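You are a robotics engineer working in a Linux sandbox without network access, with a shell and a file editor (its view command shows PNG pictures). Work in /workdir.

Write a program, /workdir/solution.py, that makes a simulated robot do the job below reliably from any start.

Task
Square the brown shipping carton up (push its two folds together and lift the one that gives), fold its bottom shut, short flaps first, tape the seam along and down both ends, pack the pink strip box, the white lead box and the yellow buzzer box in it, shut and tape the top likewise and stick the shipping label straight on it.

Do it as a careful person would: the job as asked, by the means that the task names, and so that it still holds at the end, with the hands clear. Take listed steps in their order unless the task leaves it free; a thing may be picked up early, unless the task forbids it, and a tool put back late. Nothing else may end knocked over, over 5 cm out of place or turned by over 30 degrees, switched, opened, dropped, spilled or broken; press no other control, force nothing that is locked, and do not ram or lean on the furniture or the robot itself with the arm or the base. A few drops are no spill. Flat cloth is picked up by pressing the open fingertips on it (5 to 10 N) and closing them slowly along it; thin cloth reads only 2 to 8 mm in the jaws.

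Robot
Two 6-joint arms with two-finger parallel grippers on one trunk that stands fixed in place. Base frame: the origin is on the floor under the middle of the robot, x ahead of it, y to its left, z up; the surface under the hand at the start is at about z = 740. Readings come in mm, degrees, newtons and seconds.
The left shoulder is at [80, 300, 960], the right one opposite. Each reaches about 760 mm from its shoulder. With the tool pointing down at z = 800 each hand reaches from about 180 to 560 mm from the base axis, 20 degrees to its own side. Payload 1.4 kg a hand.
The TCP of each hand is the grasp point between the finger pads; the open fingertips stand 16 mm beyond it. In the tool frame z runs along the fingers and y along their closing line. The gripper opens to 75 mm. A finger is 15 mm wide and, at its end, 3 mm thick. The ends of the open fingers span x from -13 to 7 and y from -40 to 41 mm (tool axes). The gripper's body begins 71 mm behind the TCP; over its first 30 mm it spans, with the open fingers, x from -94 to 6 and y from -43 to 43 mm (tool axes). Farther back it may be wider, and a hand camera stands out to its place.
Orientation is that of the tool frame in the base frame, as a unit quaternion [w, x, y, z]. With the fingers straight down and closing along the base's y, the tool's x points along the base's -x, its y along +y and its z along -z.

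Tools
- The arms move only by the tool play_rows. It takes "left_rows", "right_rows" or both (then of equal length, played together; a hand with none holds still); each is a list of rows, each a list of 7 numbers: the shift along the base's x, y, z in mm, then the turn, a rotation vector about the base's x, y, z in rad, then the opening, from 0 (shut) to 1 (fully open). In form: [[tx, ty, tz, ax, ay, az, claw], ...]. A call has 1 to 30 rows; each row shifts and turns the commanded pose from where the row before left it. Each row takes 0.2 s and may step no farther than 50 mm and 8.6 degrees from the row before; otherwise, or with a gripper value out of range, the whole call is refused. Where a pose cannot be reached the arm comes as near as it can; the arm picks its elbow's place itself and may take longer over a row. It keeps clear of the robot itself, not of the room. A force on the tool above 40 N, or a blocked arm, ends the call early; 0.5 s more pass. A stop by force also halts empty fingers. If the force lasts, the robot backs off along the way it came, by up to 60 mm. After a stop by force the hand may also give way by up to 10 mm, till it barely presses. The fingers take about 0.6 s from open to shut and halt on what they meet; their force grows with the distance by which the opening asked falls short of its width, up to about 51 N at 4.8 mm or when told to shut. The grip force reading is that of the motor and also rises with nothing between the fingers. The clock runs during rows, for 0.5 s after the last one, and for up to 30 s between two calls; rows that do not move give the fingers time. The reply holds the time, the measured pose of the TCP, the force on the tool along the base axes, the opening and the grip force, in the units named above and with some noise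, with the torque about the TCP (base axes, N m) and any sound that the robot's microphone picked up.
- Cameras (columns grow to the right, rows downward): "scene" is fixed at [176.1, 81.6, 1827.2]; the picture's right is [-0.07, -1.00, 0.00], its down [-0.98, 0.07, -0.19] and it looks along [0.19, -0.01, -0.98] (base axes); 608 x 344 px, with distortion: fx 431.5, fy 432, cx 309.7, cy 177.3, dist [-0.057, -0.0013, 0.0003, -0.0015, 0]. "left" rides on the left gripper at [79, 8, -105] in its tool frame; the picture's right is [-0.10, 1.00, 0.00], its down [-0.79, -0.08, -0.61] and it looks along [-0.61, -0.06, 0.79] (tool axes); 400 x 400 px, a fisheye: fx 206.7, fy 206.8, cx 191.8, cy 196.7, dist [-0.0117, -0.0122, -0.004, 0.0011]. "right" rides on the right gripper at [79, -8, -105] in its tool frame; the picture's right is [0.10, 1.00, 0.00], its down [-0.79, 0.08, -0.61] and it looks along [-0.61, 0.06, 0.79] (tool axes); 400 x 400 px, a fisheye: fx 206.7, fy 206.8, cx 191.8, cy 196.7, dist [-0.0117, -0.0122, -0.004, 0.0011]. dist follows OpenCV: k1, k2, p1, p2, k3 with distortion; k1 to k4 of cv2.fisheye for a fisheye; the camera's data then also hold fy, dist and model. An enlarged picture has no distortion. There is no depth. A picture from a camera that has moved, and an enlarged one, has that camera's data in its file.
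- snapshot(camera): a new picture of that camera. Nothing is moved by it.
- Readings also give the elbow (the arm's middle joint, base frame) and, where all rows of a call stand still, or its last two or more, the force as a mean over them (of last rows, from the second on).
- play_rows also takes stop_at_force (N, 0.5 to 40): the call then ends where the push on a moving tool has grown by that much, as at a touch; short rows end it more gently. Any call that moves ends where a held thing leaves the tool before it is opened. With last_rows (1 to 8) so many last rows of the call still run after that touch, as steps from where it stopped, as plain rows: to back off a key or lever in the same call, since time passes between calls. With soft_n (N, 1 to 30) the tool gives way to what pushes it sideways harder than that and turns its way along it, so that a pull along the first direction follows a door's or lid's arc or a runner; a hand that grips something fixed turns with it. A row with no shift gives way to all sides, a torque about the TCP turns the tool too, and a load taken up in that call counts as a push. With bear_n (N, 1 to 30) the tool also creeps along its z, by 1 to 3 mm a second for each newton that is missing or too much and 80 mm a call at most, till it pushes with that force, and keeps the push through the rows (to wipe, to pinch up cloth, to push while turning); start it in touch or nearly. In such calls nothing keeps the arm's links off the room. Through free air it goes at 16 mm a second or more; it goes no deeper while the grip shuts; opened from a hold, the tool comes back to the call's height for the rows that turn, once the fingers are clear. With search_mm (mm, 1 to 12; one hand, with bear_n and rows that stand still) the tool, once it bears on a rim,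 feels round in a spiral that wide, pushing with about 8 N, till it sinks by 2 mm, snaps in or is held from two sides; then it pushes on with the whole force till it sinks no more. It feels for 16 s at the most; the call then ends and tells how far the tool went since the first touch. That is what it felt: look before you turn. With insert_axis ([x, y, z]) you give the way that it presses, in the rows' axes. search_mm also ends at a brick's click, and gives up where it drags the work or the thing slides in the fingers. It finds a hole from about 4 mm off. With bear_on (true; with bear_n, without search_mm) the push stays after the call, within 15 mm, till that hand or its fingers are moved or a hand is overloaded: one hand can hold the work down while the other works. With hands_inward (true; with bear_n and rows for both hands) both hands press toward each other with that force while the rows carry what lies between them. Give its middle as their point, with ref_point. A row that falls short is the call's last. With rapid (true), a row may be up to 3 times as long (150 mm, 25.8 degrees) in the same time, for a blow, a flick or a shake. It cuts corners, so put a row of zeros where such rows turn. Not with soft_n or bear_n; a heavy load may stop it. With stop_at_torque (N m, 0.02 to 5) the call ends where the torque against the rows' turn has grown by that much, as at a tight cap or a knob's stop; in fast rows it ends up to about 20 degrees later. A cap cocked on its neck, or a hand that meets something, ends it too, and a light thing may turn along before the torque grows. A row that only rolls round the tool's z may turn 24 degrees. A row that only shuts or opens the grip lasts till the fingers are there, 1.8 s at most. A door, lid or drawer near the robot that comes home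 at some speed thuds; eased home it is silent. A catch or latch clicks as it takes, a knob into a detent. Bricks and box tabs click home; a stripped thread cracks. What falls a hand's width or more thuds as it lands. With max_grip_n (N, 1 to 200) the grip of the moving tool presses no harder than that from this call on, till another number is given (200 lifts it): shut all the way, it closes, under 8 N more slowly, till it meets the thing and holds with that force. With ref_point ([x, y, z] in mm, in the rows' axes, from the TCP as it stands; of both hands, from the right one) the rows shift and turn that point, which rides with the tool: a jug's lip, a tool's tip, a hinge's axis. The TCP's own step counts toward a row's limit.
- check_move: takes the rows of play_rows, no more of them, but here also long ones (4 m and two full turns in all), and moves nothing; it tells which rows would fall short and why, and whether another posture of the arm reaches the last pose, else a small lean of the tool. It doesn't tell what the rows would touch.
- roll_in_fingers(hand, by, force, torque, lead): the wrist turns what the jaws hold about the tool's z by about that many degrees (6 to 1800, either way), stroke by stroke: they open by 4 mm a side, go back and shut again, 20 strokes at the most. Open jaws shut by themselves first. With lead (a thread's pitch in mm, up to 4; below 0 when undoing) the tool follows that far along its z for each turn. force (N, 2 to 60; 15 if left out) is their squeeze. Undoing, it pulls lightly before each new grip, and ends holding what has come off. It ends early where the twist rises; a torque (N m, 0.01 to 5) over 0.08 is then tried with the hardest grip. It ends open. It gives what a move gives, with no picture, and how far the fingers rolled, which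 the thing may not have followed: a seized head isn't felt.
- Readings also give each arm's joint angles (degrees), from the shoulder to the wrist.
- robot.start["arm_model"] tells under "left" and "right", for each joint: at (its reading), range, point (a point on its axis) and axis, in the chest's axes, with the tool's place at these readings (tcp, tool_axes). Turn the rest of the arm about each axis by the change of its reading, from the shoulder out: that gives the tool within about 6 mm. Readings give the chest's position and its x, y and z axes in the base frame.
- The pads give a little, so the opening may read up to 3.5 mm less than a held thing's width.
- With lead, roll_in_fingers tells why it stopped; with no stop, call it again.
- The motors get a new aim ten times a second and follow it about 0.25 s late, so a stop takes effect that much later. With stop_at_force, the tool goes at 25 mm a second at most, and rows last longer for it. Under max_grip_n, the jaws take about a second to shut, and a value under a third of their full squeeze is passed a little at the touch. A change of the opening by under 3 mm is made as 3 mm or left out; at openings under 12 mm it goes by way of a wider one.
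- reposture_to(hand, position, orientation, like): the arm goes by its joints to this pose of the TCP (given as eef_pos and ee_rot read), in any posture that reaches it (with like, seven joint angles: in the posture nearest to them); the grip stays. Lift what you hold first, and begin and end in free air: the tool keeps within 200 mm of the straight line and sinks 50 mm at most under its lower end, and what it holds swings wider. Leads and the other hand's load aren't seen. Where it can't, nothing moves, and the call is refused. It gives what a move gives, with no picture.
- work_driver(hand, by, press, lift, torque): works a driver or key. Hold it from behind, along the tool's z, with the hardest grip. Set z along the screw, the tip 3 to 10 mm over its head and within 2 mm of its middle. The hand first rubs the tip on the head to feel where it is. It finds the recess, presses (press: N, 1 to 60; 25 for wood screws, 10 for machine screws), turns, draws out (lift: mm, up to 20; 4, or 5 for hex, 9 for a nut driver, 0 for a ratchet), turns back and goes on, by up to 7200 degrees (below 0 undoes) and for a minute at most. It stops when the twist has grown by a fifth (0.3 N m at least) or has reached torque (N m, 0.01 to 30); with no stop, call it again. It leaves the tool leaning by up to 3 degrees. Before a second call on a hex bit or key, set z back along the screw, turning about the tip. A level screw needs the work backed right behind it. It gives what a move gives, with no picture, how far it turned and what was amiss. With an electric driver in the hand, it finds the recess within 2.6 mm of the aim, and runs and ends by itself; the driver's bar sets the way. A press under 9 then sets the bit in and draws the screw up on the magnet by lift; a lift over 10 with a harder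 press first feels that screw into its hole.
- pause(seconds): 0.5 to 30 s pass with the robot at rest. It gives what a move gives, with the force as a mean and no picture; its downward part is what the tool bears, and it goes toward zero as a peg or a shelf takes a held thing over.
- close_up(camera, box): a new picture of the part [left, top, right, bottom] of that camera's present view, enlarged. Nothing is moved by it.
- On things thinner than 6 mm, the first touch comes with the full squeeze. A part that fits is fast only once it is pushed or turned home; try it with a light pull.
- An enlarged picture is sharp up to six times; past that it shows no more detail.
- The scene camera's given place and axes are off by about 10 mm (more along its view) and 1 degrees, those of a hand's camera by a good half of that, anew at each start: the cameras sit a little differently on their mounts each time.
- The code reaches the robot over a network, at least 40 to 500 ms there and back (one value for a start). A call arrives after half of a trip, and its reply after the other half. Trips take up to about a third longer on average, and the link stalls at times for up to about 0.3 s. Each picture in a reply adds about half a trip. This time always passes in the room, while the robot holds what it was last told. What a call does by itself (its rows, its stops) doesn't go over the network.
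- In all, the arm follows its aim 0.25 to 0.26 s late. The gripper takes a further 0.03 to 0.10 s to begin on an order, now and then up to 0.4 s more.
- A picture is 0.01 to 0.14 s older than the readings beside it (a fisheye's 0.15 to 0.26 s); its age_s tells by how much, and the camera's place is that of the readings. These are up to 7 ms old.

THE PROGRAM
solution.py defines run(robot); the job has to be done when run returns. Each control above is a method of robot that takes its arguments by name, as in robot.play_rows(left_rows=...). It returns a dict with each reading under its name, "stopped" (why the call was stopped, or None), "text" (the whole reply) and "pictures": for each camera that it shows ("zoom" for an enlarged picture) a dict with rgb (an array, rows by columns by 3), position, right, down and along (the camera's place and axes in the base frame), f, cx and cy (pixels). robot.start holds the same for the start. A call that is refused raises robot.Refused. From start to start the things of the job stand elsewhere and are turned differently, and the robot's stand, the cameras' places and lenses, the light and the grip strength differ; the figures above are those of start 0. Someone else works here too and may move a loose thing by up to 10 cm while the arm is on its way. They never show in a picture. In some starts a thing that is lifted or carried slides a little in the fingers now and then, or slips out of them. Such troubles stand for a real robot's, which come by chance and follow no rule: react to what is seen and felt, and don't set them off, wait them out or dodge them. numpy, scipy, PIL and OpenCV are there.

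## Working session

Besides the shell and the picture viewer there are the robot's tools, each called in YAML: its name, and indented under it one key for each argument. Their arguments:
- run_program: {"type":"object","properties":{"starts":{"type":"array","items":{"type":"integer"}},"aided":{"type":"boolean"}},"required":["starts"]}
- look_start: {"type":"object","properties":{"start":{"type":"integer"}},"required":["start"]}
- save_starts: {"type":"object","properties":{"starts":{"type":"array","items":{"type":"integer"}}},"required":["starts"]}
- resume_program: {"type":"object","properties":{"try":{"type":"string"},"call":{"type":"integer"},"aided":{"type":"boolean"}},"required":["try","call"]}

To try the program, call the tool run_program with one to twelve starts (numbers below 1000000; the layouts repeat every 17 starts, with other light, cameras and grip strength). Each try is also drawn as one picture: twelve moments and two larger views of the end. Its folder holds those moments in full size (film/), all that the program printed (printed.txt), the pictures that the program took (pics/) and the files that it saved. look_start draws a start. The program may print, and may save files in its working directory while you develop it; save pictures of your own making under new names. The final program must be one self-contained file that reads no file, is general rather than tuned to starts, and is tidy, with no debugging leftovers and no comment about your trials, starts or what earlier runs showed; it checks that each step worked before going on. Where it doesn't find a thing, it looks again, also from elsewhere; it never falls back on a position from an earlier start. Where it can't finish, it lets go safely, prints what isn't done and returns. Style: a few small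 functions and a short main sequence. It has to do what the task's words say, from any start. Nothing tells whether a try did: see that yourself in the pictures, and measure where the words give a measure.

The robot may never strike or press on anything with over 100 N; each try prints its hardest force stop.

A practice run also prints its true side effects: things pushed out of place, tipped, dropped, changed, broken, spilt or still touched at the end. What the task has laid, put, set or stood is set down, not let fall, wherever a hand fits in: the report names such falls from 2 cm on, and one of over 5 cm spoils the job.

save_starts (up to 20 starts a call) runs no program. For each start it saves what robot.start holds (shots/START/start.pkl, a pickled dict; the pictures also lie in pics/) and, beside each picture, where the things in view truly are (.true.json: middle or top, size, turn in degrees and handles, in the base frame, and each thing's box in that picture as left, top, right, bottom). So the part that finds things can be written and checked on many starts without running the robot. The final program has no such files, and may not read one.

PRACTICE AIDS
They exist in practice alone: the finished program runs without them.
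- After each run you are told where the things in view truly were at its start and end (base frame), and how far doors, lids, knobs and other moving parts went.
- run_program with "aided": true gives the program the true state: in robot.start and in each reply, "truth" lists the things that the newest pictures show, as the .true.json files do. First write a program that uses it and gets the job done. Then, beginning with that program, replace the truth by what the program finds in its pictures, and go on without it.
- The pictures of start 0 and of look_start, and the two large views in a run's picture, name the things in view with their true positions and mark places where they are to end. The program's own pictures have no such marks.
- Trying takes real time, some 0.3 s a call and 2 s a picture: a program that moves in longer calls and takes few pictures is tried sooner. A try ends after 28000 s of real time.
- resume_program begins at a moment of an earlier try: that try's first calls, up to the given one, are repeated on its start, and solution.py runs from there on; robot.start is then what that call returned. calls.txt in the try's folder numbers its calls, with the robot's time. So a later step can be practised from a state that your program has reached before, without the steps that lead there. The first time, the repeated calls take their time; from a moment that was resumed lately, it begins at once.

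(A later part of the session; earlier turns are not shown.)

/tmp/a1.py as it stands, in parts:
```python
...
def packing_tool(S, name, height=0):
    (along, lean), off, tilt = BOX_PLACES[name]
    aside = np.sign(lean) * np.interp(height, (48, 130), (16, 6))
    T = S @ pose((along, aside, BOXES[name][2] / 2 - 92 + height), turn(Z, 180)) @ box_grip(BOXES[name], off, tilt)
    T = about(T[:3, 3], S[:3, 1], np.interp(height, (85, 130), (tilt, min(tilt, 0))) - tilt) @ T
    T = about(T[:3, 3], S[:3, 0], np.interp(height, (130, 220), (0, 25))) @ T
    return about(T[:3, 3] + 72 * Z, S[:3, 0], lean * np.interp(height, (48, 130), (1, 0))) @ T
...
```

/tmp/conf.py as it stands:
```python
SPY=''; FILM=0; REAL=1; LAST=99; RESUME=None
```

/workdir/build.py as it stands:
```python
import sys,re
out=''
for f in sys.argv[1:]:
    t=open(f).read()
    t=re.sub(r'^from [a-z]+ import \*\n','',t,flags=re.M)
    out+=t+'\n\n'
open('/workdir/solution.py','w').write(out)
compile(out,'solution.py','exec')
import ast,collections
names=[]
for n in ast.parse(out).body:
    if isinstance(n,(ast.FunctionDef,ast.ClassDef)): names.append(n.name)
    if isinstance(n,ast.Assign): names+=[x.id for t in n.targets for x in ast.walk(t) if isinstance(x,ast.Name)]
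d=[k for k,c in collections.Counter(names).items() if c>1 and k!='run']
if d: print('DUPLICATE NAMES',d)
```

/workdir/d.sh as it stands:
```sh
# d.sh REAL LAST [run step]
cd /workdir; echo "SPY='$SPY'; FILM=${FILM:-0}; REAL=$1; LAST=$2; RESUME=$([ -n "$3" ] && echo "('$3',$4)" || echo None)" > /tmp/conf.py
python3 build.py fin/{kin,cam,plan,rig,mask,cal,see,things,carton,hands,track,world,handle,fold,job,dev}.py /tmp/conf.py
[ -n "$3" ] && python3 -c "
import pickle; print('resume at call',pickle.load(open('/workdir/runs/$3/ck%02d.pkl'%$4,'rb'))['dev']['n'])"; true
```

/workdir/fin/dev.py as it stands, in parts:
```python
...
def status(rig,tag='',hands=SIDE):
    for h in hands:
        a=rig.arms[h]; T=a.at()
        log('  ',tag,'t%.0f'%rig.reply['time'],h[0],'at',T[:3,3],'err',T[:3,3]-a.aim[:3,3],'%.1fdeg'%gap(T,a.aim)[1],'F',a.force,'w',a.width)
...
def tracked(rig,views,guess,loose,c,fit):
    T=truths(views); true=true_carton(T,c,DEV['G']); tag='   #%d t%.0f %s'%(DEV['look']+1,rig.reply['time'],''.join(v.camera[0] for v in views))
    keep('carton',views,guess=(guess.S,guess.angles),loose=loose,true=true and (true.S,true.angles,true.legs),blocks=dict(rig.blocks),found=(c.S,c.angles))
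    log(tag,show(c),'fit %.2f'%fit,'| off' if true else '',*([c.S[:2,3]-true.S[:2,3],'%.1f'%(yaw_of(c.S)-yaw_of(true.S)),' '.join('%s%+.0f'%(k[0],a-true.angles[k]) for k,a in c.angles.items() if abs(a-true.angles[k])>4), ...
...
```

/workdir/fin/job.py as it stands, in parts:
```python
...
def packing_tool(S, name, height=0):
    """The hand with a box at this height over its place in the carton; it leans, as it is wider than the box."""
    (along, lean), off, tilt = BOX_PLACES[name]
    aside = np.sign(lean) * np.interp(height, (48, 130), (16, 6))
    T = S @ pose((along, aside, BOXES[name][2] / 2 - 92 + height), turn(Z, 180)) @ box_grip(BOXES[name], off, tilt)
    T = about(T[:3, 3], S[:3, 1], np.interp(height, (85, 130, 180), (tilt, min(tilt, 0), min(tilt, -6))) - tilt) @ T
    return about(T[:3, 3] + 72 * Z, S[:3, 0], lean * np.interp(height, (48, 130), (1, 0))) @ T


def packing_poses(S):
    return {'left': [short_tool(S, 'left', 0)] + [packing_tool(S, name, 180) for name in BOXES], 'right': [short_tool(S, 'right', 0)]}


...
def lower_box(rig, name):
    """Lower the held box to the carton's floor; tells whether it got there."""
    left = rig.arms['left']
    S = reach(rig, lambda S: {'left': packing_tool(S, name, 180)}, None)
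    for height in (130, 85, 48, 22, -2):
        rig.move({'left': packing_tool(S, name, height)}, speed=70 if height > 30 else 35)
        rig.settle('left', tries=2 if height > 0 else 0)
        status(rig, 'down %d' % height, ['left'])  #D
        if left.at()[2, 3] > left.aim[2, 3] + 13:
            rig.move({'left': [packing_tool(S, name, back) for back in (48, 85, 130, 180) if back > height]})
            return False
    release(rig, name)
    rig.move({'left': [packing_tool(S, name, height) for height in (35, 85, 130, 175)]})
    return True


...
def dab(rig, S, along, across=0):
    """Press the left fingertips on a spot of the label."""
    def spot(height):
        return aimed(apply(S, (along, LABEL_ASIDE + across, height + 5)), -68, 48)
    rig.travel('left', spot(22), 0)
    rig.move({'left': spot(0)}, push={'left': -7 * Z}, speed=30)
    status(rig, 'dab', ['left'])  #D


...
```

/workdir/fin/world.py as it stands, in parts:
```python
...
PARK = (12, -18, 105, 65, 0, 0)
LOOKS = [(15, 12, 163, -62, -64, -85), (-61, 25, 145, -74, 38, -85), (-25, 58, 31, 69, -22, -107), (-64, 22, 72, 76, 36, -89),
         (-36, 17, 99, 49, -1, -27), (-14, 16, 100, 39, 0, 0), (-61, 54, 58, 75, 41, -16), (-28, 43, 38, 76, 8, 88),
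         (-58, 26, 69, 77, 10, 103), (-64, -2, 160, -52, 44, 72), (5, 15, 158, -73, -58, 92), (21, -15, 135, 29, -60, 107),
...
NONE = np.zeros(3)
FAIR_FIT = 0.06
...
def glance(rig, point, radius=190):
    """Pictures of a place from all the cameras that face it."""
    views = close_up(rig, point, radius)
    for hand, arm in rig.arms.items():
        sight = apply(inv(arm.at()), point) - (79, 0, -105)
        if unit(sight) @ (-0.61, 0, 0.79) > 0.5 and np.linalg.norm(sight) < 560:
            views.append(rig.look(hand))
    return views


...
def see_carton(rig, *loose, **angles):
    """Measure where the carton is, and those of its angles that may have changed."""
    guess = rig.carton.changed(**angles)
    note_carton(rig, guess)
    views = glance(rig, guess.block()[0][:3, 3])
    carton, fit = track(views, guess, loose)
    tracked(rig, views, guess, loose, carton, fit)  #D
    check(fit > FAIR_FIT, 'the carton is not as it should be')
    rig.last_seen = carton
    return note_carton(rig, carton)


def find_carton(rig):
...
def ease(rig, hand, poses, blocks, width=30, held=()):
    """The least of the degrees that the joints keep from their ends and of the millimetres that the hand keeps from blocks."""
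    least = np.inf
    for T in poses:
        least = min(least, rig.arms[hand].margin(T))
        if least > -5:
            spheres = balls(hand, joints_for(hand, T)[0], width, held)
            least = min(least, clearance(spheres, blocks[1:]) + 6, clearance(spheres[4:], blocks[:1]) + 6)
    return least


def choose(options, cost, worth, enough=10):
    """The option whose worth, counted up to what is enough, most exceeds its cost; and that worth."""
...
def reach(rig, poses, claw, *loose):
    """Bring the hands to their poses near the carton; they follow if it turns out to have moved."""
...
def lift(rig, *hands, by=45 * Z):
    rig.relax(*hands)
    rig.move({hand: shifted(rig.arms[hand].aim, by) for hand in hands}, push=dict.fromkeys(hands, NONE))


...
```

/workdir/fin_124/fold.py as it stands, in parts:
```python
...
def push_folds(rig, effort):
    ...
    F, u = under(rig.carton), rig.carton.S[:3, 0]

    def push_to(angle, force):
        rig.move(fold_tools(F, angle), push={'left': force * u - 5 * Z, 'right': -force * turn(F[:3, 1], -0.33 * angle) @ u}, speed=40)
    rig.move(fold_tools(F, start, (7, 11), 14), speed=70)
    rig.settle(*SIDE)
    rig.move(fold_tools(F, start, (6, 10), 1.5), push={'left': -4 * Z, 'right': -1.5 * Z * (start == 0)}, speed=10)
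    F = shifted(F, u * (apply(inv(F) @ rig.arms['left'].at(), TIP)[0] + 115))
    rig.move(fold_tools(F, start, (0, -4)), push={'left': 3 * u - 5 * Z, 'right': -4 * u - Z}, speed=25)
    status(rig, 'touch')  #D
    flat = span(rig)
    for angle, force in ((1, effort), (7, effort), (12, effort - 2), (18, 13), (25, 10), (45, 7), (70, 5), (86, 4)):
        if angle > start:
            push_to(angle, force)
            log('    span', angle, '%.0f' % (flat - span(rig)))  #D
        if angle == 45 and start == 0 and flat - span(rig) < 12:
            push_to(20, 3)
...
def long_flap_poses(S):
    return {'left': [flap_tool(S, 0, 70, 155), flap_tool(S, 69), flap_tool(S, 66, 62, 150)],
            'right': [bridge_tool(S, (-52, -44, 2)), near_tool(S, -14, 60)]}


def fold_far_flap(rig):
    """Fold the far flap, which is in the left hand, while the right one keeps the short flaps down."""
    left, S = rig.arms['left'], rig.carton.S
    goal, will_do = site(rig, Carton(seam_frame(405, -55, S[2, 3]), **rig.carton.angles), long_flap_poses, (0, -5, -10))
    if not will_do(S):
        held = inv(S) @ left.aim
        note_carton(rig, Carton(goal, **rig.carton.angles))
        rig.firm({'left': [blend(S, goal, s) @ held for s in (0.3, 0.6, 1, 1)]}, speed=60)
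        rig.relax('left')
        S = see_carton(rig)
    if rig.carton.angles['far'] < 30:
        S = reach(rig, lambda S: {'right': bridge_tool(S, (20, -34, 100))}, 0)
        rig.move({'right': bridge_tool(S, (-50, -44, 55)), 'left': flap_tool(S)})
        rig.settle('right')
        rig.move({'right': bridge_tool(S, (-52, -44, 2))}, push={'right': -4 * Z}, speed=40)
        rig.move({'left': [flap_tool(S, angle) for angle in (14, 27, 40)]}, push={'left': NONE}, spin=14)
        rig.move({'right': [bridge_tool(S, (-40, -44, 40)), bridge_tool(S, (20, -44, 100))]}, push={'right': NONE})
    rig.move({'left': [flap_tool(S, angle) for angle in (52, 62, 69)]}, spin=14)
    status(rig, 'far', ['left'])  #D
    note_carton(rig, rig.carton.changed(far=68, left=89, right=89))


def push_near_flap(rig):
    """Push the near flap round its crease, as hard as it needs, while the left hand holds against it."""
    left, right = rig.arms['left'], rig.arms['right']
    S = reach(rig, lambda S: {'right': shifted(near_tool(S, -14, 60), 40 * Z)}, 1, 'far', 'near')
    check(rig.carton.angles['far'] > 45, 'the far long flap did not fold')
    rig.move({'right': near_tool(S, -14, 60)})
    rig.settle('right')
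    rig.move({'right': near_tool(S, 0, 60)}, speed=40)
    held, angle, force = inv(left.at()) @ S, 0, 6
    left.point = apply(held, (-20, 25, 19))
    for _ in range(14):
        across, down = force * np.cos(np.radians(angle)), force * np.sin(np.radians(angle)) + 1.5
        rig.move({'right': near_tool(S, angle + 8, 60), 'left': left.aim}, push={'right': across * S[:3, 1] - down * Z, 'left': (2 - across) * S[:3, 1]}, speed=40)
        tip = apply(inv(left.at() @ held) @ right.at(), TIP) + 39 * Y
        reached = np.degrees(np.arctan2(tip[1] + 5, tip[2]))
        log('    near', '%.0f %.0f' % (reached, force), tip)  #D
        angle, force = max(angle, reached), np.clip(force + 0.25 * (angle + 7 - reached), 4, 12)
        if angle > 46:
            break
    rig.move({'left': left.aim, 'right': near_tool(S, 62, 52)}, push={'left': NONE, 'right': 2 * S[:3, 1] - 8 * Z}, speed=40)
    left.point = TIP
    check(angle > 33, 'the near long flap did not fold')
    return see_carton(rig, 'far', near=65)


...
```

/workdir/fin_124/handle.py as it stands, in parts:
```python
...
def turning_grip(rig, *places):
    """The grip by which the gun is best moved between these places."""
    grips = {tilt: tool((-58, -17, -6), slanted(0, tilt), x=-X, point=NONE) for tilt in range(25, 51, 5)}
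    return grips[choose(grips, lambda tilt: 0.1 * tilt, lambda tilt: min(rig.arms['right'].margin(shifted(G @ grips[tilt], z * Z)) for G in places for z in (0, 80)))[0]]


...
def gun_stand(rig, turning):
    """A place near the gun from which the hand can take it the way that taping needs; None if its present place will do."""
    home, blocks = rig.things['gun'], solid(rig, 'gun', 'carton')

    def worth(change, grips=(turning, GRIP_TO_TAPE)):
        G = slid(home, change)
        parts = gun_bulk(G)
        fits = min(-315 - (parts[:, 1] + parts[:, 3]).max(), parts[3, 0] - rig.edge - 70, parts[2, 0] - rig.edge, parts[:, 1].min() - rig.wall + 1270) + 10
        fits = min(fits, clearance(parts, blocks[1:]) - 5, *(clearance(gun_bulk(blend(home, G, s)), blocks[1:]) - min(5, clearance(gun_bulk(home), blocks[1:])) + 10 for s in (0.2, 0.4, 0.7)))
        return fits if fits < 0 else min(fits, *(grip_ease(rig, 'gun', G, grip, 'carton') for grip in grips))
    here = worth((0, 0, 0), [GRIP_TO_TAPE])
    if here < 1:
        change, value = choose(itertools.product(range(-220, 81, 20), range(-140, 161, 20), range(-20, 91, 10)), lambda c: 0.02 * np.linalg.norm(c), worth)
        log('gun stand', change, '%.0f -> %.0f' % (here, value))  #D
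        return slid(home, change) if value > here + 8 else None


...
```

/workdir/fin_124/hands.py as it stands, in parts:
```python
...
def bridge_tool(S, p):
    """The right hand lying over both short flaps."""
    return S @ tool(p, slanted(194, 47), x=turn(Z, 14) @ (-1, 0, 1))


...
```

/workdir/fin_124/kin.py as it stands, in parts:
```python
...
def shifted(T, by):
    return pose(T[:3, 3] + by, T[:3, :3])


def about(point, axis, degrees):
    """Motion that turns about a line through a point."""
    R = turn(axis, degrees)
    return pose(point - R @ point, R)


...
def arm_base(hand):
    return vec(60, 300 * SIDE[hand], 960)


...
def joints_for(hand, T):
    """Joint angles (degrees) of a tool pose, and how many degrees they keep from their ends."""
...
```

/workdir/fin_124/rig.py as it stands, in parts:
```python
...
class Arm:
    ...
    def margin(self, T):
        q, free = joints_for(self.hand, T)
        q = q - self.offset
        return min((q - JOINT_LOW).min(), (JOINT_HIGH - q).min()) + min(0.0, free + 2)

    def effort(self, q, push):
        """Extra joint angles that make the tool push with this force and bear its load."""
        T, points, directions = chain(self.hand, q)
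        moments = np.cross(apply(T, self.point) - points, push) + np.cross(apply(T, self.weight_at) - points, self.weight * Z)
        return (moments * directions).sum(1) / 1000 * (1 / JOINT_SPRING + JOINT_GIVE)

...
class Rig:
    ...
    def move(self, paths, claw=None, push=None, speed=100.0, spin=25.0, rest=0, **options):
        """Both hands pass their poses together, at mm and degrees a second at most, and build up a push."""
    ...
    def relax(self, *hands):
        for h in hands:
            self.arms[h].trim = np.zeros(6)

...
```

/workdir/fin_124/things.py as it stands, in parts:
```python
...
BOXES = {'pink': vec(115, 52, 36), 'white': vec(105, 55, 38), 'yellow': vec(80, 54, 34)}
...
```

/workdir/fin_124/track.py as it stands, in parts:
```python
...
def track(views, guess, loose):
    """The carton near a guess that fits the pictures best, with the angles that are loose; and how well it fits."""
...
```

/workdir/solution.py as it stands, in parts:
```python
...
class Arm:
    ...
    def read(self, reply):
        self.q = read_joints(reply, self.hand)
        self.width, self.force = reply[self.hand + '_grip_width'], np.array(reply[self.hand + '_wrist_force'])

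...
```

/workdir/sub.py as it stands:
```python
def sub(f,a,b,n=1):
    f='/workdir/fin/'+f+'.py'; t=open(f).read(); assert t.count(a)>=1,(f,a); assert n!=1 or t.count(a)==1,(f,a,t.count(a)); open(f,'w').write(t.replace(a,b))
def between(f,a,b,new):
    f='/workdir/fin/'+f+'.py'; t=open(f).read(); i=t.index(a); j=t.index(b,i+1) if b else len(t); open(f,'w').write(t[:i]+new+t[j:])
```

```bash
cd /workdir; cp -r fin fin_pre125; python3 - <<'E'
from sub import *
sub('job',"""    T = about(T[:3, 3], S[:3, 1], np.interp(height, (85, 130, 180), (tilt, min(tilt, 0), min(tilt, -6))) - tilt) @ T
""","""    T = about(T[:3, 3], S[:3, 1], np.interp(height, (85, 130), (tilt, min(tilt, 0))) - tilt) @ T
    T = about(T[:3, 3], S[:3, 0], np.interp(height, (130, 220), (0, 25))) @ T
""")
sub('job',"[packing_tool(S, name, 180) for name in BOXES]","[packing_tool(S, name, height) for name in BOXES for height in (130, 220)]")
sub('job',"""    S = reach(rig, lambda S: {'left': packing_tool(S, name, 180)}, None)
    for height in (130, 85, 48, 22, -2):""","""    S = reach(rig, lambda S: {'left': packing_tool(S, name, 220)}, None)
    rig.move({'left': packing_tool(S, name, 175)}, speed=70)
    for height in (130, 85, 48, 22, -2):""")
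sub('job',"for back in (48, 85, 130, 180) if","for back in (48, 85, 130, 175, 220) if")
sub('job',"for height in (35, 85, 130, 175)]","for height in (35, 85, 130, 175, 200)]")
sub('job',"push={'left': -7 * Z}, speed=30)","push={'left': -7 * Z}, speed=15)")
sub('fold',"'right': -4 * u - Z}, speed=25)","'right': -4 * u - Z}, speed=12)")
sub('fold',"if angle > 46:","if angle > 52:")
sub('rig',"""    def effort(self""",'''    def comfort(self, T):
        """Like margin, but it also shuns a nearly straight elbow, which is weak and ill calibrated."""
        return min(self.margin(T), (joints_for(self.hand, T)[0][2] - 34) / 2)

    def effort(self''')
sub('world',"least = min(least, rig.arms[hand].margin(T))","least = min(least, rig.arms[hand].comfort(T))")
sub('handle',"min(rig.arms['right'].margin(shifted(G","min(rig.arms['right'].comfort(shifted(G")
sub('handle',"if here < 1:","if here < 3:")
sub('world',"(-25, 58, 31, 69, -22, -107)","(-25, 51, 45, 62, -22, -107)")
sub('world',"(-28, 43, 38, 76, 8, 88)","(-28, 39, 46, 72, 8, 88)")
E
grep -n "lift(" fin/*.py | grep -v "^fin/x"; cat dry.py; cat dall.sh; cat fin/kin.py
```

```text
fin/fold.py:49:        lift(rig, *SIDE, by=(50 + rise) * Z)
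fin/fold.py:85:    lift(rig, 'left', by=-15 * u + 70 * Z)
fin/fold.py:96:        lift(rig, 'right', by=30 * rig.carton.S[:3, 0] + 50 * Z)
fin/handle.py:30:        lift(rig, how.hand, by=how.hover * Z)
fin/handle.py:35:    lift(rig, how.hand, by=how.height * Z)
fin/handle.py:58:    lift(rig, how.hand, by=how.hover * Z)
fin/handle.py:75:            lift(rig, hand, by=40 * Z - 50 * arm.aim[:3, 2])
fin/handle.py:138:    lift(rig, 'left', by=70 * Z)
fin/job.py:91:    lift(rig, 'right', by=90 * Z)
fin/job.py:94:    lift(rig, 'right', by=150 * Z)
fin/job.py:128:    lift(rig, *SIDE, by=70 * Z)
fin/job.py:157:        lift(rig, 'left', by=-55 * rig.arms['left'].aim[:3, 2])
fin/job.py:258:    lift(rig, 'left', by=22 * Z)
fin/job.py:269:        lift(rig, 'left', by=22 * Z)
fin/world.py:219:def lift(rig, *hands, by=45 * Z):
import os,sys
os.environ['MODS']='kin cam plan rig mask cal see things carton hands track world handle fold job'
os.environ['OMP_NUM_THREADS']='1'
exec(open('/workdir/L.py').read())
import traceback
np.set_printoptions(precision=0,suppress=True,linewidth=200)
LAY=pickle.load(open('layouts.pkl','rb'))
OUT=[]
def log(*a): OUT.append(' '.join(str(x) for x in a))
def status(*a,**k): pass
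def noted(*a): pass
def gunlog(*a): pass
def boxlog(*a): pass
def labellog(*a): pass
class Fake:
    Refused=KeyError
    def __init__(s):
        s.T={h:chain(h,vec(*PARK)*(SIDE[h],1,1,1,SIDE[h],SIDE[h]))[0] for h in SIDE}; s.w=dict.fromkeys(SIDE,75.); s.t=0; s.n=0; s.start=s.rep(); s.rig=None
    def rep(s):
        r={'stopped':None,'text':'','time':s.t}
        for h,T in s.T.items():
            q=joints_for(h,T)[0]; e=SIDE[h]; x,y,z,w=Rotation.from_matrix(T[:3,:3]).as_quat()
            r.update({h+'_eef_pos':T[:3,3],h+'_ee_rot':[w,x,y,z],h+'_grip_width':s.w[h],h+'_wrist_force':[0,0,0],h+'_joint angles':[-e*q[0],q[1],0,q[2],q[3],90+e*q[4],-e*q[5]]})
        return r
    def play_rows(s,left_rows=None,right_rows=None,**o):
        s.n+=1
        for h,rows in (('left',left_rows),('right',right_rows)):
            for r in rows or []:
                s.T[h]=pose(s.T[h][:3,3]+r[:3],cv2.Rodrigues(np.array(r[3:6]))[0]@s.T[h][:3,:3]); s.w[h]=75*r[6]
            if rows and s.w[h]==0:
                f=sys._getframe(); st=[]
                while f: st.append(f); f=f.f_back
                names=[f.f_code.co_name for f in st]
                if h=='right' and ('tape_seam' in names or 'shift_gun' in names): s.w[h]=20
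                elif h=='left' and ('pack' in names or 'clear_site' in names): s.w[h]=53
                else: s.w[h]=3
        s.t+=0.7+0.2*len(left_rows or right_rows); return s.rep()
    def pause(s,seconds): s.t+=seconds; return s.rep()
Rig.settle=lambda *a,**k:None
def arrived(*a): return True
def span(rig): rig.robot.sp=getattr(rig.robot,'sp',400)-20; return rig.robot.sp
Arm.effort=lambda s,q,p: np.zeros(6)
Arm.strain=lambda s: np.zeros(6)
def locate(rig,name): return remember(rig,name,rig.things[name])
def glance(*a): return []
def track(views,guess,loose): return guess,1
def tracked(*a): pass
def bare_lengths(*a): return [0]
def label_on(*a): return np.eye(4)
def covered(v,w,*a): return 0 if 'white' in w else 1
Rig.look=lambda *a:None
def keep(*a,**k): pass
DEV={'n':0}
def one(n):
    OUT.clear(); rig=Rig(Fake()); l=LAY[n]; tb=l['table']
    rig.edge=(tb[:3,3]-tb[:3,1]*tb[1,3])[0]; rig.wall=(tb[:3,3]+tb[:3,0]*(400-tb[0,3]))[1]
    rig.blocks={'wall':(pose((0,rig.wall+500,1000)),(2000,500,1000)),'leaflet':(l['foot']@pose((100,0,130)),vec(100,235,180))}
    for k in FINDERS: remember(rig,k,l[k])
    log('#### layout',n,'edge %.0f wall %.0f'%(rig.edge,rig.wall),'foot',l['foot'][:2,3])
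    note_carton(rig,flat_carton(rig.things.pop('flat'))); del rig.blocks['flat']
    for k,(step,_) in enumerate(STEPS):
        if k==0: continue
        t=time.process_time(); m=len(OUT)
        try: step(rig)
        except Failed as e: log('FAILED',e); k=-1
        except Exception: log(traceback.format_exc()[-700:]); k=-1
        if len(OUT)>m: OUT.insert(m,'= %s cpu %.0f t %.0f'%(step.__name__,time.process_time()-t,rig.robot.t))
        if k<0: break
    log('end t %.0f calls %d'%(rig.robot.t,rig.robot.n))
    o=[x for i,x in enumerate(OUT) if not(i and x[:12]==OUT[i-1][:12] and x[0] in 'UT')]
    print('\n'.join(o),flush=True)
if __name__=='__main__':
    for n in sys.argv[1:]: one(int(n))
cd /workdir; (python3 dry.py 0 1 2 3 4 5 6 7 8 > /tmp/a.txt &  python3 dry.py 9 10 11 12 13 14 15 16 > /tmp/b.txt; wait); cat /tmp/a.txt /tmp/b.txt | sed 's/np.float64//; s/array//' | grep -v "^    " | cut -c1-110 > /tmp/all.txt
bash dshow.sh
import copy
import itertools
import re
from collections import namedtuple
from contextlib import suppress
from functools import partial
import numpy as np
import cv2
from scipy.ndimage import gaussian_filter1d
from scipy.optimize import minimize
from scipy.sparse import coo_matrix
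from scipy.sparse.csgraph import connected_components
from scipy.spatial.distance import cdist
from scipy.spatial.transform import Rotation

X, Y, Z = np.eye(3)
SIDE = {'left': 1, 'right': -1}
DOWN = np.diag([-1.0, 1.0, -1.0])
JOINT_LOW = np.array([-140, -88, 16, -88, -88, -118.0])
JOINT_HIGH = np.array([140, 118, 175, 88, 88, 118.0])
WRIST_IN_TOOL = np.array([-44.0, 0.0, -166.3])
UPPER_ARM, FOREARM, FOREARM_BEND, WRIST_LINK = 264.0, 252.25, np.radians(13.77), 74.0


def vec(*values):
    return np.array(values, float)


def unit(v):
    return np.asarray(v, float) / np.linalg.norm(v)


def units(rows):
    return rows / np.maximum(np.linalg.norm(rows, axis=-1, keepdims=True), 1e-9)


def turn(axis, degrees):
    """Rotation matrix about an axis."""
    return cv2.Rodrigues(unit(axis) * np.radians(degrees))[0]


def rotvec(R):
    return Rotation.from_matrix(R).as_rotvec()


def pose(p=(0, 0, 0), R=np.eye(3)):
    T = np.eye(4)
    T[:3, :3], T[:3, 3] = R, p
    return T


def nudge(x):
    """Pose from a shift in mm and a rotation vector in degrees."""
    return pose(x[:3], cv2.Rodrigues(np.radians(x[3:6]))[0])


def inv(T):
    return pose(-T[:3, :3].T @ T[:3, 3], T[:3, :3].T)


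def apply(T, points):
    return np.asarray(points, float) @ T[:3, :3].T + T[:3, 3]


def shifted(T, by):
    return pose(T[:3, 3] + by, T[:3, :3])


def about(point, axis, degrees):
    """Motion that turns about a line through a point."""
    R = turn(axis, degrees)
    return pose(point - R @ point, R)


def axes(z, x=None, y=None):
    """Tool orientation from the finger direction z and roughly one more axis."""
    z = unit(z)
    y = unit(np.cross(z, x)) if y is None else unit(y - z * np.dot(y, z))
    return np.column_stack([np.cross(y, z), y, z])


def blend(A, B, s):
    R = cv2.Rodrigues(s * rotvec(B[:3, :3] @ A[:3, :3].T))[0] @ A[:3, :3]
    return pose(A[:3, 3] + s * (B[:3, 3] - A[:3, 3]), R)


def gap(A, B):
    """Distance in mm and angle in degrees between two poses."""
    return np.linalg.norm(A[:3, 3] - B[:3, 3]), np.degrees(np.linalg.norm(rotvec(B[:3, :3] @ A[:3, :3].T)))


def arm_base(hand):
    return vec(60, 300 * SIDE[hand], 960)


def chain(hand, q):
    """Tool pose, joint points and joint axes for the joint angles q (degrees)."""
    slew = turn(Z, q[0])
    out, across = slew @ X, slew @ Y
    lean = np.radians([q[1], q[1] + q[2], q[1] + q[2] + q[3]]) - [0, FOREARM_BEND, 0]
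    points = [arm_base(hand), arm_base(hand) + 20 * out]
    for length, a in zip((UPPER_ARM, FOREARM, WRIST_LINK), lean):
        points.append(points[-1] + length * (np.sin(a) * out + np.cos(a) * Z))
    pitched = slew @ turn(Y, q[1] + q[2] + q[3] - 180)
    R = pitched @ turn(X, q[4]) @ DOWN @ turn(Z, q[5])
    T = pose(points[-1] - R @ WRIST_IN_TOOL, R)
    return T, np.array(points + points[-1:]), np.array([Z, across, across, across, pitched @ X, R[:, 2]])


def joints_for(hand, T):
    """Joint angles (degrees) of a tool pose, and how many degrees they keep from their ends."""
    R = T[:3, :3]
    wrist = apply(T, WRIST_IN_TOOL) - arm_base(hand)
    slew = np.arctan2(wrist[1], wrist[0])
    out, across = vec(np.cos(slew), np.sin(slew), 0), vec(-np.sin(slew), np.cos(slew), 0)
    swing = np.arcsin(np.clip(R[:, 2] @ across, -1, 1))
    pitch = np.arctan2(R[:, 2] @ out, R[2, 2]) % (2 * np.pi)
    r, z = wrist @ out - 20 - WRIST_LINK * np.sin(pitch), wrist[2] - WRIST_LINK * np.cos(pitch)
    c = (r * r + z * z - UPPER_ARM ** 2 - FOREARM ** 2) / (2 * UPPER_ARM * FOREARM)
    bend = np.arccos(np.clip(c, -1, 1))
    shoulder = np.arctan2(r, z) - np.arctan2(FOREARM * np.sin(bend), UPPER_ARM + FOREARM * np.cos(bend))
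    elbow = bend + FOREARM_BEND
    hinge = -np.cos(pitch) * out + np.sin(pitch) * Z
    roll = np.arctan2(hinge @ R[:, 1], -hinge @ R[:, 0])
    q = np.degrees([slew, shoulder, elbow, pitch - shoulder - elbow, swing, roll])
    return q, min((q - JOINT_LOW).min(), (JOINT_HIGH - q).min()) - 100 * max(0.0, c - 1)


def read_pose(reply, hand):
    w, x, y, z = reply[hand + '_ee_rot']
    return pose(reply[hand + '_eef_pos'], Rotation.from_quat([x, y, z, w]).as_matrix())


def read_joints(reply, hand):
    a, s = reply[hand + '_joint angles'], SIDE[hand]
    return vec(-s * a[0], a[1], a[3], a[4], s * (a[5] - 90), -s * a[6])
```

```bash
cd /workdir; for s in 35 37 44 45 48 49 36 39; do echo == $s; grep "fold_far_flap" runs/124_start$s/trace.txt | grep "move<fold_far_flap" | grep -v "| l" | cut -c1-200 | head -6; done
```

```text
== 35
306 t358.2 7 move<fold_far_flap<fold_long_flaps | r q [ 22.6  25.2 105.5  41.9  46.9 104.9] trail [ 0.3  1.7  1.6 -0.8 -2.7  0.8] F [  1.4   0.3   5.7 -26.    1.    8. ] w 0.0 g 45 
308 t363.8 7 move<fold_far_flap<fold_long_flaps | r q [11.5 17.7 91.8 73.1 48.4 89.3] trail [-0.3 -1.5 -0.5  1.   1.  -0.9] F [-0.6  0.5 -2.5 -9.  -4.  -2. ] w 0.0 g 45 
762 t888.5 7 move<fold_far_flap<fold_long_flaps | r q [ 20.1  31.9 116.4  21.8  46.7 108.6] trail [ 0.5  1.4  1.5 -0.5 -2.7  0.9] F [  1.5  -1.4   6.  -30.    6.   10. ] w 0.0 g 43 
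764 t894.1 7 move<fold_far_flap<fold_long_flaps | r q [  8.7  17.4 109.9  52.6  48.4  92.5] trail [-0.1 -1.3 -0.7  1.3  1.1 -0.7] F [  0.    0.9  -2.  -12.   -2.   -6. ] w 0.0 g 42 
== 37
333 t389.2 7 move<fold_far_flap<fold_long_flaps | r q [ 23.5  25.4 104.2  39.3  45.9  99.7] trail [ 0.4  2.5  1.1  0.  -2.4  0.3] F [ -0.3  -1.9   6.5 -27.    0.    9. ] w 0.0 g 41 
335 t394.8 7 move<fold_far_flap<fold_long_flaps | r q [12.5 19.3 89.7 70.7 47.  83.9] trail [-0.2 -1.4 -0.8  1.3  0.6 -1. ] F [ 1.3  0.1 -2.8 -3.   1.  -5. ] w 0.0 g 41 
758 t889.6 7 move<fold_far_flap<fold_long_flaps | r q [ 24.3  32.9 113.1  16.6  44.3 109.3] trail [ 0.4  2.5  1.2  0.  -2.3  0.2] F [  0.5  -1.4   6.  -32.    5.    8. ] w 0.0 g 44 
760 t895.2 7 move<fold_far_flap<fold_long_flaps | r q [ 13.6  19.  107.6  45.4  47.2  94.1] trail [-0.2 -1.3 -0.7  1.3  0.9 -0.9] F [ -0.7   1.6  -2.1 -13.   -4.   -7. ] w 0.0 g 44 
== 44
285 t333.8 7 move<fold_far_flap<fold_long_flaps | r q [ 19.2  24.  101.6  48.6  47.8  99.7] trail [ 1.3  4.3  2.9 -3.8 -5.5  1.5] F [ -3.2  -8.4  17.4 -87.  -26.   -6. ] w 0.0 g 42 
287 t339.3 7 move<fold_far_flap<fold_long_flaps | r q [ 9.5 19.2 89.3 76.2 46.4 85.6] trail [-0.5 -1.  -1.   1.6  0.5 -1.6] F [-0.1  1.  -0.7 -3.   0.   1. ] w 0.0 g 42 
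764 t873.3 7 move<fold_far_flap<fold_long_flaps | r q [ 19.8  33.6 109.8  25.9  47.5 108.9] trail [ 1.3  3.3  1.7 -2.3 -6.4  0.8] F [ -2.6  -7.4  13.3 -28.    4.    6. ] w 0.0 g 40 
766 t878.9 7 move<fold_far_flap<fold_long_flaps | r q [ 10.   20.8 104.9  52.3  46.   94.6] trail [-0.  -1.3 -0.7  1.3  1.2 -1.1] F [ -0.2   0.7  -2.2 -10.    0.   -2. ] w 0.0 g 40 
== 45
331 t409.7 7 move<fold_far_flap<fold_long_flaps | r q [ 19.7  23.9 102.2  46.1  49.6 100.1] trail [ 0.8  4.4  2.5 -2.8 -4.8  0.9] F [ -2.2  -6.8  14.8 -92.  -25.    3. ] w 0.0 g 36 
333 t415.6 7 move<fold_far_flap<fold_long_flaps | r q [ 9.2 19.4 89.3 74.6 48.4 85.3] trail [-0.2 -1.  -1.   1.6  0.6 -1.5] F [-0.6  1.4 -1.5 -5.  -3.  -6. ] w 0.0 g 35 
816 t997.4 7 move<fold_far_flap<fold_long_flaps | r q [ 20.6  34.6 110.8  21.   45.8 110.1] trail [ 0.3  2.   1.4  0.3 -3.7  0.4] F [  0.7   1.2   4.2 -17.    7.    4. ] w 0.0 g 38 
818 t1003.1 7 move<fold_far_flap<fold_long_flaps | r q [  9.9  20.6 105.4  50.2  48.5  95.1] trail [-0.2 -1.4 -0.5  0.9  1.  -0.8] F [-1.3  1.2 -1.7 -7.  -2.  -3. ] w 0.0 g 37 
== 48
365 t425.3 7 move<fold_far_flap<fold_long_flaps | r q [ 25.   22.5 105.6  39.2  46.3 108.2] trail [ 0.8  3.8  1.8 -1.6 -4.1  0.7] F [  0.2  -6.1  13.6 -85.    5.   19. ] w 0.0 g 41 
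367 t430.9 7 move<fold_far_flap<fold_long_flaps | r q [14.5 17.1 92.4 68.6 46.3 92.5] trail [-0.3 -1.3 -0.9  1.6  0.9 -0.9] F [ 0.2  1.1 -1.5 -7.  -5.  -1. ] w 0.0 g 42 
768 t909.0 7 move<fold_far_flap<fold_long_flaps | r q [ 24.7  35.8 107.4  25.5  45.2 107.6] trail [ 0.   2.1  1.3 -0.3 -2.7  0.4] F [  0.8  -0.3   5.6 -28.    7.    3. ] w 0.0 g 40 
770 t914.6 7 move<fold_far_flap<fold_long_flaps | r q [ 13.9  23.7 100.2  53.9  46.5  92.7] trail [-0.4 -1.  -0.7  1.6  0.6 -1.4] F [-0.4 -0.2 -1.6 -1.  -4.  -7. ] w 0.0 g 40 
== 49
445 t555.2 7 move<fold_far_flap<fold_long_flaps | r q [ 20.5  21.8 105.4  44.5  48.5 105.2] trail [ 1.1  4.7  2.5 -2.9 -5.6  0.7] F [ -2.1  -8.1  17.2 -92.  -21.  -10. ] w 0.0 g 39 
447 t561.0 7 move<fold_far_flap<fold_long_flaps | r q [10.  17.2 92.9 73.3 46.7 89.5] trail [-0.2 -1.1 -1.2  1.7  0.9 -1.2] F [ 0.3  0.5 -2.3 -9.  -2.  -1. ] w 0.0 g 39 
913 t1147.5 7 move<fold_far_flap<fold_long_flaps | r q [ 18.6  34.4 111.7  24.4  45.1 109.4] trail [ 0.3  1.9  1.1 -0.2 -2.7  0.5] F [  0.6   0.4   6.3 -30.    6.    1. ] w 0.0 g 40 
915 t1153.4 7 move<fold_far_flap<fold_long_flaps | r q [  7.7  21.1 105.1  53.5  47.2  94. ] trail [-0.3 -1.2 -0.8  1.8  0.8 -1.1] F [  0.1   0.5  -1.6 -10.   -3.   -3. ] w 0.0 g 40 
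== 36
607 t770.2 7 move<fold_far_flap<fold_long_flaps | r q [ 18.9  23.2 104.5  44.8  47.3 105.1] trail [ 1.1  3.9  2.6 -3.4 -3.9  1.3] F [  -2.    -6.9   16.3 -118.   -28.   -12. ] w 0.0 g 41 
609 t776.2 7 move<fold_far_flap<fold_long_flaps | r q [ 8.5 18.  92.1 72.8 47.4 89.9] trail [-0.2 -1.3 -1.   1.7  0.6 -0.9] F [ 0.6  0.5 -1.9 -8.  -7.   0. ] w 0.0 g 40 
== 39
449 t688.8 7 move<fold_far_flap<fold_long_flaps | r q [ 22.7  20.5 107.2  39.9  49.1 105.2] trail [ 1.4  4.   3.  -3.  -6.5  1.9] F [ -2.5  -7.8  15.6 -81.  -16.    7. ] w 0.0 g 45 
451 t695.2 7 move<fold_far_flap<fold_long_flaps | r q [11.9 15.5 94.6 70.6 46.7 89. ] trail [ 0.3 -1.8 -0.2 -0.5  1.1  0.5] F [ 1.   0.4 -2.8 -8.   0.  -5. ] w 0.0 g 44 
876 t1364.8 7 move<fold_far_flap<fold_long_flaps | r q [ 21.1  31.1 116.1  19.   43.7 110.2] trail [ 0.2  2.5  0.8  0.1 -2.8 -0. ] F [  0.2  -1.    6.1 -32.    9.    7. ] w 0.0 g 44 
878 t1371.1 7 move<fold_far_flap<fold_long_flaps | r q [ 10.   17.5 109.2  49.2  47.1  94.1] trail [-0.5 -1.  -0.9  1.6  0.8 -1.3] F [ 0.4  0.6 -2.  -9.  -4.   0. ] w 0.0 g 44 
```

```bash
cd /workdir; for s in 35 37 44 45 48 49 36 39 34 40; do echo == $s; grep -B3 "^   far t" runs/124_start$s/log.txt | grep "#" | cut -c1-200; done
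```

```text
== 35
   #19 t343 slr [404.6 -52.8 918. ] yaw 0.2 tip 0 w=88 n=0 f=4 l=64 r=63 fit 0.38 | off [0.9 1.5] -0.3 f+5 tip 0
   #20 t352 slr [404.  -53.6 918. ] yaw -0.5 tip 0 w=88 n=0 f=4 l=64 r=63 fit 0.43 | off [-0.6  1.5] -1.1 f+5 tip 0
   #31 t432 slr [410.1 -54.4 918. ] yaw 0.3 tip 0 w=86 n=24 f=40 l=90 r=91 fit 0.43 | off [-0.6 -0.5] 0.3  tip 0
   #70 t873 slr [403.3 -71.3 843. ] yaw -5.5 tip 0 w=92 n=3 f=-1 l=64 r=64 fit 0.39 | off [-1.5  2.1] -0.5  tip 0
   #71 t882 slr [405.  -72.9 843. ] yaw -5.4 tip 0 w=92 n=3 f=-1 l=64 r=64 fit 0.44 | off [-0.1  1. ] -0.4  tip 0
== 37
   #21 t374 slr [409.4 -55.  918. ] yaw 0.5 tip 0 w=87 n=0 f=2 l=66 r=63 fit 0.39 | off [2.3 0.5] -0.1  tip 0
   #22 t383 slr [409.3 -55.8 918. ] yaw 0.6 tip 0 w=87 n=0 f=2 l=66 r=63 fit 0.43 | off [1.8 0.2] 0.0  tip 0
   #63 t876 slr [416.2 -51.6 843. ] yaw -5.0 tip 0 w=91 n=2 f=-4 l=66 r=62 fit 0.46 | off [ 1.6 -0.1] -0.1  tip 0
   #64 t884 slr [416.  -52.6 843. ] yaw -5.3 tip 0 w=91 n=2 f=-4 l=66 r=62 fit 0.48 | off [ 1.4 -0.7] -0.5  tip 0
== 44
   #17 t320 slr [407.4 -52.8 918. ] yaw 0.6 tip 0 w=87 n=0 f=3 l=63 r=77 fit 0.27 | off [2.1 1. ] 0.4  tip 0
   #18 t328 slr [410.3 -55.6 918. ] yaw 0.2 tip 0 w=87 n=0 f=3 l=63 r=77 fit 0.35 | off [ 4.4 -1.3] -0.1  tip 0
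   #27 t390 slr [419.  -53.8 918. ] yaw 0.7 tip 0 w=86 n=-0 f=32 l=67 r=86 fit 0.17 | off [4.3 0.1] 0.4 f-11 l-16 tip 2
   #68 t858 slr [423.  -51.7 843. ] yaw -5.9 tip 0 w=92 n=1 f=-2 l=64 r=64 fit 0.36 | off [3.3 0.1] -1.0  tip 0
   #69 t868 slr [422.5 -51.8 843. ] yaw -5.4 tip 0 w=92 n=1 f=-2 l=64 r=64 fit 0.42 | off [2.2 0. ] -0.4  tip 0
== 45
   #21 t393 slr [410.6 -55.7 918. ] yaw 0.6 tip 0 w=87 n=0 f=2 l=64 r=65 fit 0.34 | off [1.8 1.7] -0.6 f+4 tip 0
   #22 t403 slr [410.2 -57.  918. ] yaw 0.5 tip 0 w=87 n=0 f=2 l=64 r=65 fit 0.39 | off [1. 1.] -0.8 f+4 tip 0
   #72 t982 slr [424.1 -55.  843. ] yaw -5.7 tip 0 w=92 n=1 f=-2 l=64 r=64 fit 0.39 | off [0.8 0.5] -0.7  tip 0
   #73 t992 slr [424.  -54.8 843. ] yaw -5.9 tip 0 w=92 n=1 f=-2 l=64 r=64 fit 0.40 | off [0.5 1. ] -0.9  tip 0
== 48
   #23 t409 slr [403.1 -52.4 918. ] yaw -0.3 tip 0 w=86 n=0 f=3 l=64 r=65 fit 0.42 | off [1.8 0.3] -0.6 f+5 tip 0
   #24 t419 slr [403.8 -53.1 918. ] yaw -0.1 tip 0 w=86 n=0 f=3 l=64 r=65 fit 0.42 | off [ 1.6 -0. ] -0.3 f+5 tip 1
   #63 t894 slr [420.9 -53.2 843. ] yaw -0.8 tip 0 w=93 n=3 f=-2 l=64 r=80 fit 0.42 | off [0.4 0.3] -0.8 r+16 tip 0
   #64 t902 slr [420.5 -54.5 843. ] yaw -0.7 tip 0 w=93 n=3 f=-2 l=64 r=80 fit 0.47 | off [0.6 0.1] -0.3 r+16 tip 0
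== 49
   #35 t538 slr [400.7 -56.7 918. ] yaw -0.2 tip 0 w=87 n=0 f=3 l=63 r=74 fit 0.40 | off [0.4 1.5] -0.5 f+5 tip 0
   #36 t549 slr [401.5 -58.3 918. ] yaw -0.0 tip 0 w=87 n=0 f=3 l=63 r=74 fit 0.44 | off [0.6 1. ] -0.5 f+5 tip 0
   #79 t1131 slr [423.  -72.2 843. ] yaw -5.2 tip 0 w=93 n=1 f=-2 l=65 r=63 fit 0.49 | off [-0.7  1.4] -0.3  tip 0
   #80 t1141 slr [423.8 -73.  843. ] yaw -5.5 tip 0 w=93 n=1 f=-2 l=65 r=63 fit 0.45 | off [0.1 1.1] -0.6  tip 0
== 36
   #43 t752 slr [406.2 -54.5 918. ] yaw 0.2 tip 0 w=88 n=0 f=-2 l=61 r=93 fit 0.34 | off [1.1 0.5] -0.7  tip 1
   #44 t762 slr [405.5 -56.5 918. ] yaw -0.3 tip 0 w=88 n=0 f=-2 l=61 r=93 fit 0.39 | off [-0.2 -0.7] -1.0  tip 1
== 39
   #38 t666 slr [396.1 -55.5 918. ] yaw -0.5 tip 0 w=87 n=-1 f=3 l=61 r=66 fit 0.38 | off [2.6 2. ] -0.0  tip 0
   #39 t680 slr [397.  -55.5 918. ] yaw -0.7 tip 0 w=87 n=-1 f=3 l=61 r=66 fit 0.45 | off [3.2 0.7] -0.0  tip 0
   #80 t1345 slr [412.  -72.8 843. ] yaw -5.3 tip 0 w=92 n=2 f=-2 l=66 r=64 fit 0.49 | off [2.2 1.3] -0.3  tip 0
   #81 t1358 slr [412.3 -73.  843. ] yaw -5.7 tip 0 w=92 n=2 f=-2 l=66 r=64 fit 0.49 | off [2.3 1.5] -0.5  tip 0
== 34
   #17 t334 slr [384.  -40.1 918. ] yaw 0.4 tip 0 w=87 n=0 f=4 l=63 r=101 fit 0.44 | off [ 0.4 -0.8] -0.3 f+5 r+6 tip 0
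   #58 t832 slr [424.9 -54.3 843. ] yaw 0.0 tip 0 w=91 n=-0 f=-2 l=63 r=63 fit 0.45 | off [ 0.5 -0.6] 0.1  tip 0
   #59 t841 slr [424.5 -54.3 843. ] yaw -0.3 tip 0 w=91 n=-0 f=-2 l=63 r=63 fit 0.50 | off [-0.4  0. ] -0.1  tip 0
== 40
   #21 t379 slr [387.2 -38.7 918. ] yaw -0.3 tip 0 w=86 n=0 f=4 l=65 r=69 fit 0.35 | off [ 3.6 -0.2] -0.5 f+6 tip 0
```

```bash
cd /workdir; python3 - <<'E'
from sub import *
sub('fold',"bridge_tool(S, (-52, -44, 2)), near_tool","bridge_tool(S, (-62, -43, 2)), near_tool")
sub('fold',"bridge_tool(S, (-50, -44, 55))","bridge_tool(S, (-64, -43, 60))")
sub('fold',"""        rig.move({'right': bridge_tool(S, (-52, -44, 2))}, push={'right': -4 * Z}, speed=40)
""","""        rig.move({'right': bridge_tool(S, (-62, -43, 2))}, push={'right': -4 * Z}, speed=40)
        status(rig, 'bridge', ['right'])  #D
""")
sub('fold',"bridge_tool(S, (-40, -44, 40))","bridge_tool(S, (-50, -44, 40))")
between('world','def lift(','def arrived','''def lift(rig, *hands, by=45 * Z):
    """Take hands off their work; one that is far out leans as it rises, so that it stays within reach."""
    def raised(arm, lean):
        T = shifted(arm.aim, by)
        return about(T[:3, 3], np.cross(T[:3, 3] - arm_base(arm.hand), Z), lean * by[2]) @ T
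    leans = {hand: choose((0, 0.07, 0.14, 0.2), lambda lean: 15 * lean, lambda lean: rig.arms[hand].comfort(raised(rig.arms[hand], lean)), 5)[0] for hand in hands}
    rig.relax(*hands)
    rig.move({hand: raised(rig.arms[hand], leans[hand]) for hand in hands}, push=dict.fromkeys(hands, NONE))


''')
sub('world','''    """Pictures of a place from all the cameras that face it."""''','''    """Pictures of a place from all the cameras that face it, except those of hands that are bent by pressing."""''')
sub('world',"np.linalg.norm(sight) < 560:","np.linalg.norm(sight) < 560 and np.linalg.norm(arm.push) < 10 and not arm.adrift:")
sub('world',"""    carton, fit = track(views, guess, loose)
    tracked(rig, views, guess, loose, carton, fit)  #D
""","""    carton, fit = track(views, guess, loose)
    tracked(rig, views, guess, loose, carton, fit)  #D
    if fit <= FAIR_FIT and len(views) > 1:
        carton, fit = track(views[:1], guess, loose)
        tracked(rig, views[:1], guess, loose, carton, fit)  #D
        fit -= 0.2
""")
E
cat dshow.sh; time bash dall.sh
```

```text
grep -v "^    \|^camera" /tmp/all.txt | sed -E 's/UNREACHABLE (l|r)[a-z]+ \[[^]]*\] \(\(/UN\1/; s/  +/ /g; s/\.,//g; s/\), \((-?[0-9]+)\.[0-9]+\)\)/ \1/' | awk '/^####/{printf "\n%s:",$3;next} /^= /{st=$2;next} /^end t/{next} /^(parking|gun stand|label grip)/{if($NF>=7)next} /^site/{if($NF>=8 && st!="tape_seam")next} {printf " [%s] %s;",substr(st,1,6),$0}'; echo

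0: [tape_s] site (0, 0, 0) worth 10; [tape_s] site (-30, -40, -8) worth 7;
1: [tape_s] site (0, 0, 0) worth 10; [tape_s] site (20, 60, 12) worth 10;
2: [erect] parking yellow (180, -20, -50, 0) 1; [tape_s] site (30, 0, 4) worth 10; [tape_s] site (50, 40, 12) worth 10;
3: [tape_s] site (40, 0, 8) worth 10; [tape_s] site (30, 0, 0) worth 8;
4: [tape_s] site (0, 0, 0) worth 10; [tape_s] site (10, 20, 4) worth 10;
5: [tape_s] site (0, 0, 0) worth 10; [tape_s] site (0, 0, 0) worth 10;
6: [tape_s] site (0, 0, 0) worth 10; [tape_s] site (10, 20, 4) worth 10;
7: [erect] parking yellow (0, 0, -50, 12) 1; [tape_s] site (0, 0, 0) worth 10; [tape_s] site (20, 0, 12) worth 10;
8: [erect] parking yellow (180, 0, -30, 12) 6; [tape_s] site (0, 0, 0) worth 10; [tape_s] site (0, 0, 0) worth 10;
9: [tape_s] site (-30, -60, -8) worth -1; [tape_s] site (-30, 0, -4) worth -3;
10: [tape_s] site (0, 0, 0) worth 10; [tape_s] site (0, 0, 0) worth 10;
11: [tape_s] site (0, 0, 0) worth 10; [tape_s] site (10, 20, 4) worth 10;
12: [tape_s] site (0, 0, 0) worth 10; [tape_s] site (10, 20, 4) worth 10;
13: [tape_s] site (0, 0, 0) worth 10; [tape_s] site (0, -20, 0) worth 10; [stick_] label grip (0, 46) 4.752894452272699;
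14: [tape_s] site (0, 0, 0) worth 10; [tape_s] site (10, 0, 4) worth 10;
15: [erect] site (-70, -20, 0) worth 0; [tape_s] site (0, 0, 0) worth 10; [tape_s] site (10, 40, 4) worth 9;
16: [tape_s] site (0, 0, 0) worth 10; [tape_s] site (-10, -20, -4) worth 10;
real	1m3.778s
user	1m53.614s
sys	0m0.117s
```

```bash
cd /workdir; bash d.sh 1 99; cp -r fin fin_125; python3 -c "import ast;ast.parse(open('solution.py').read())"; wc -l solution.py; df -h . | tail -1; du -sh runs
```

```text
2480 solution.py
/dev/vda        252G   19G   64G  23% /
17G	runs
```

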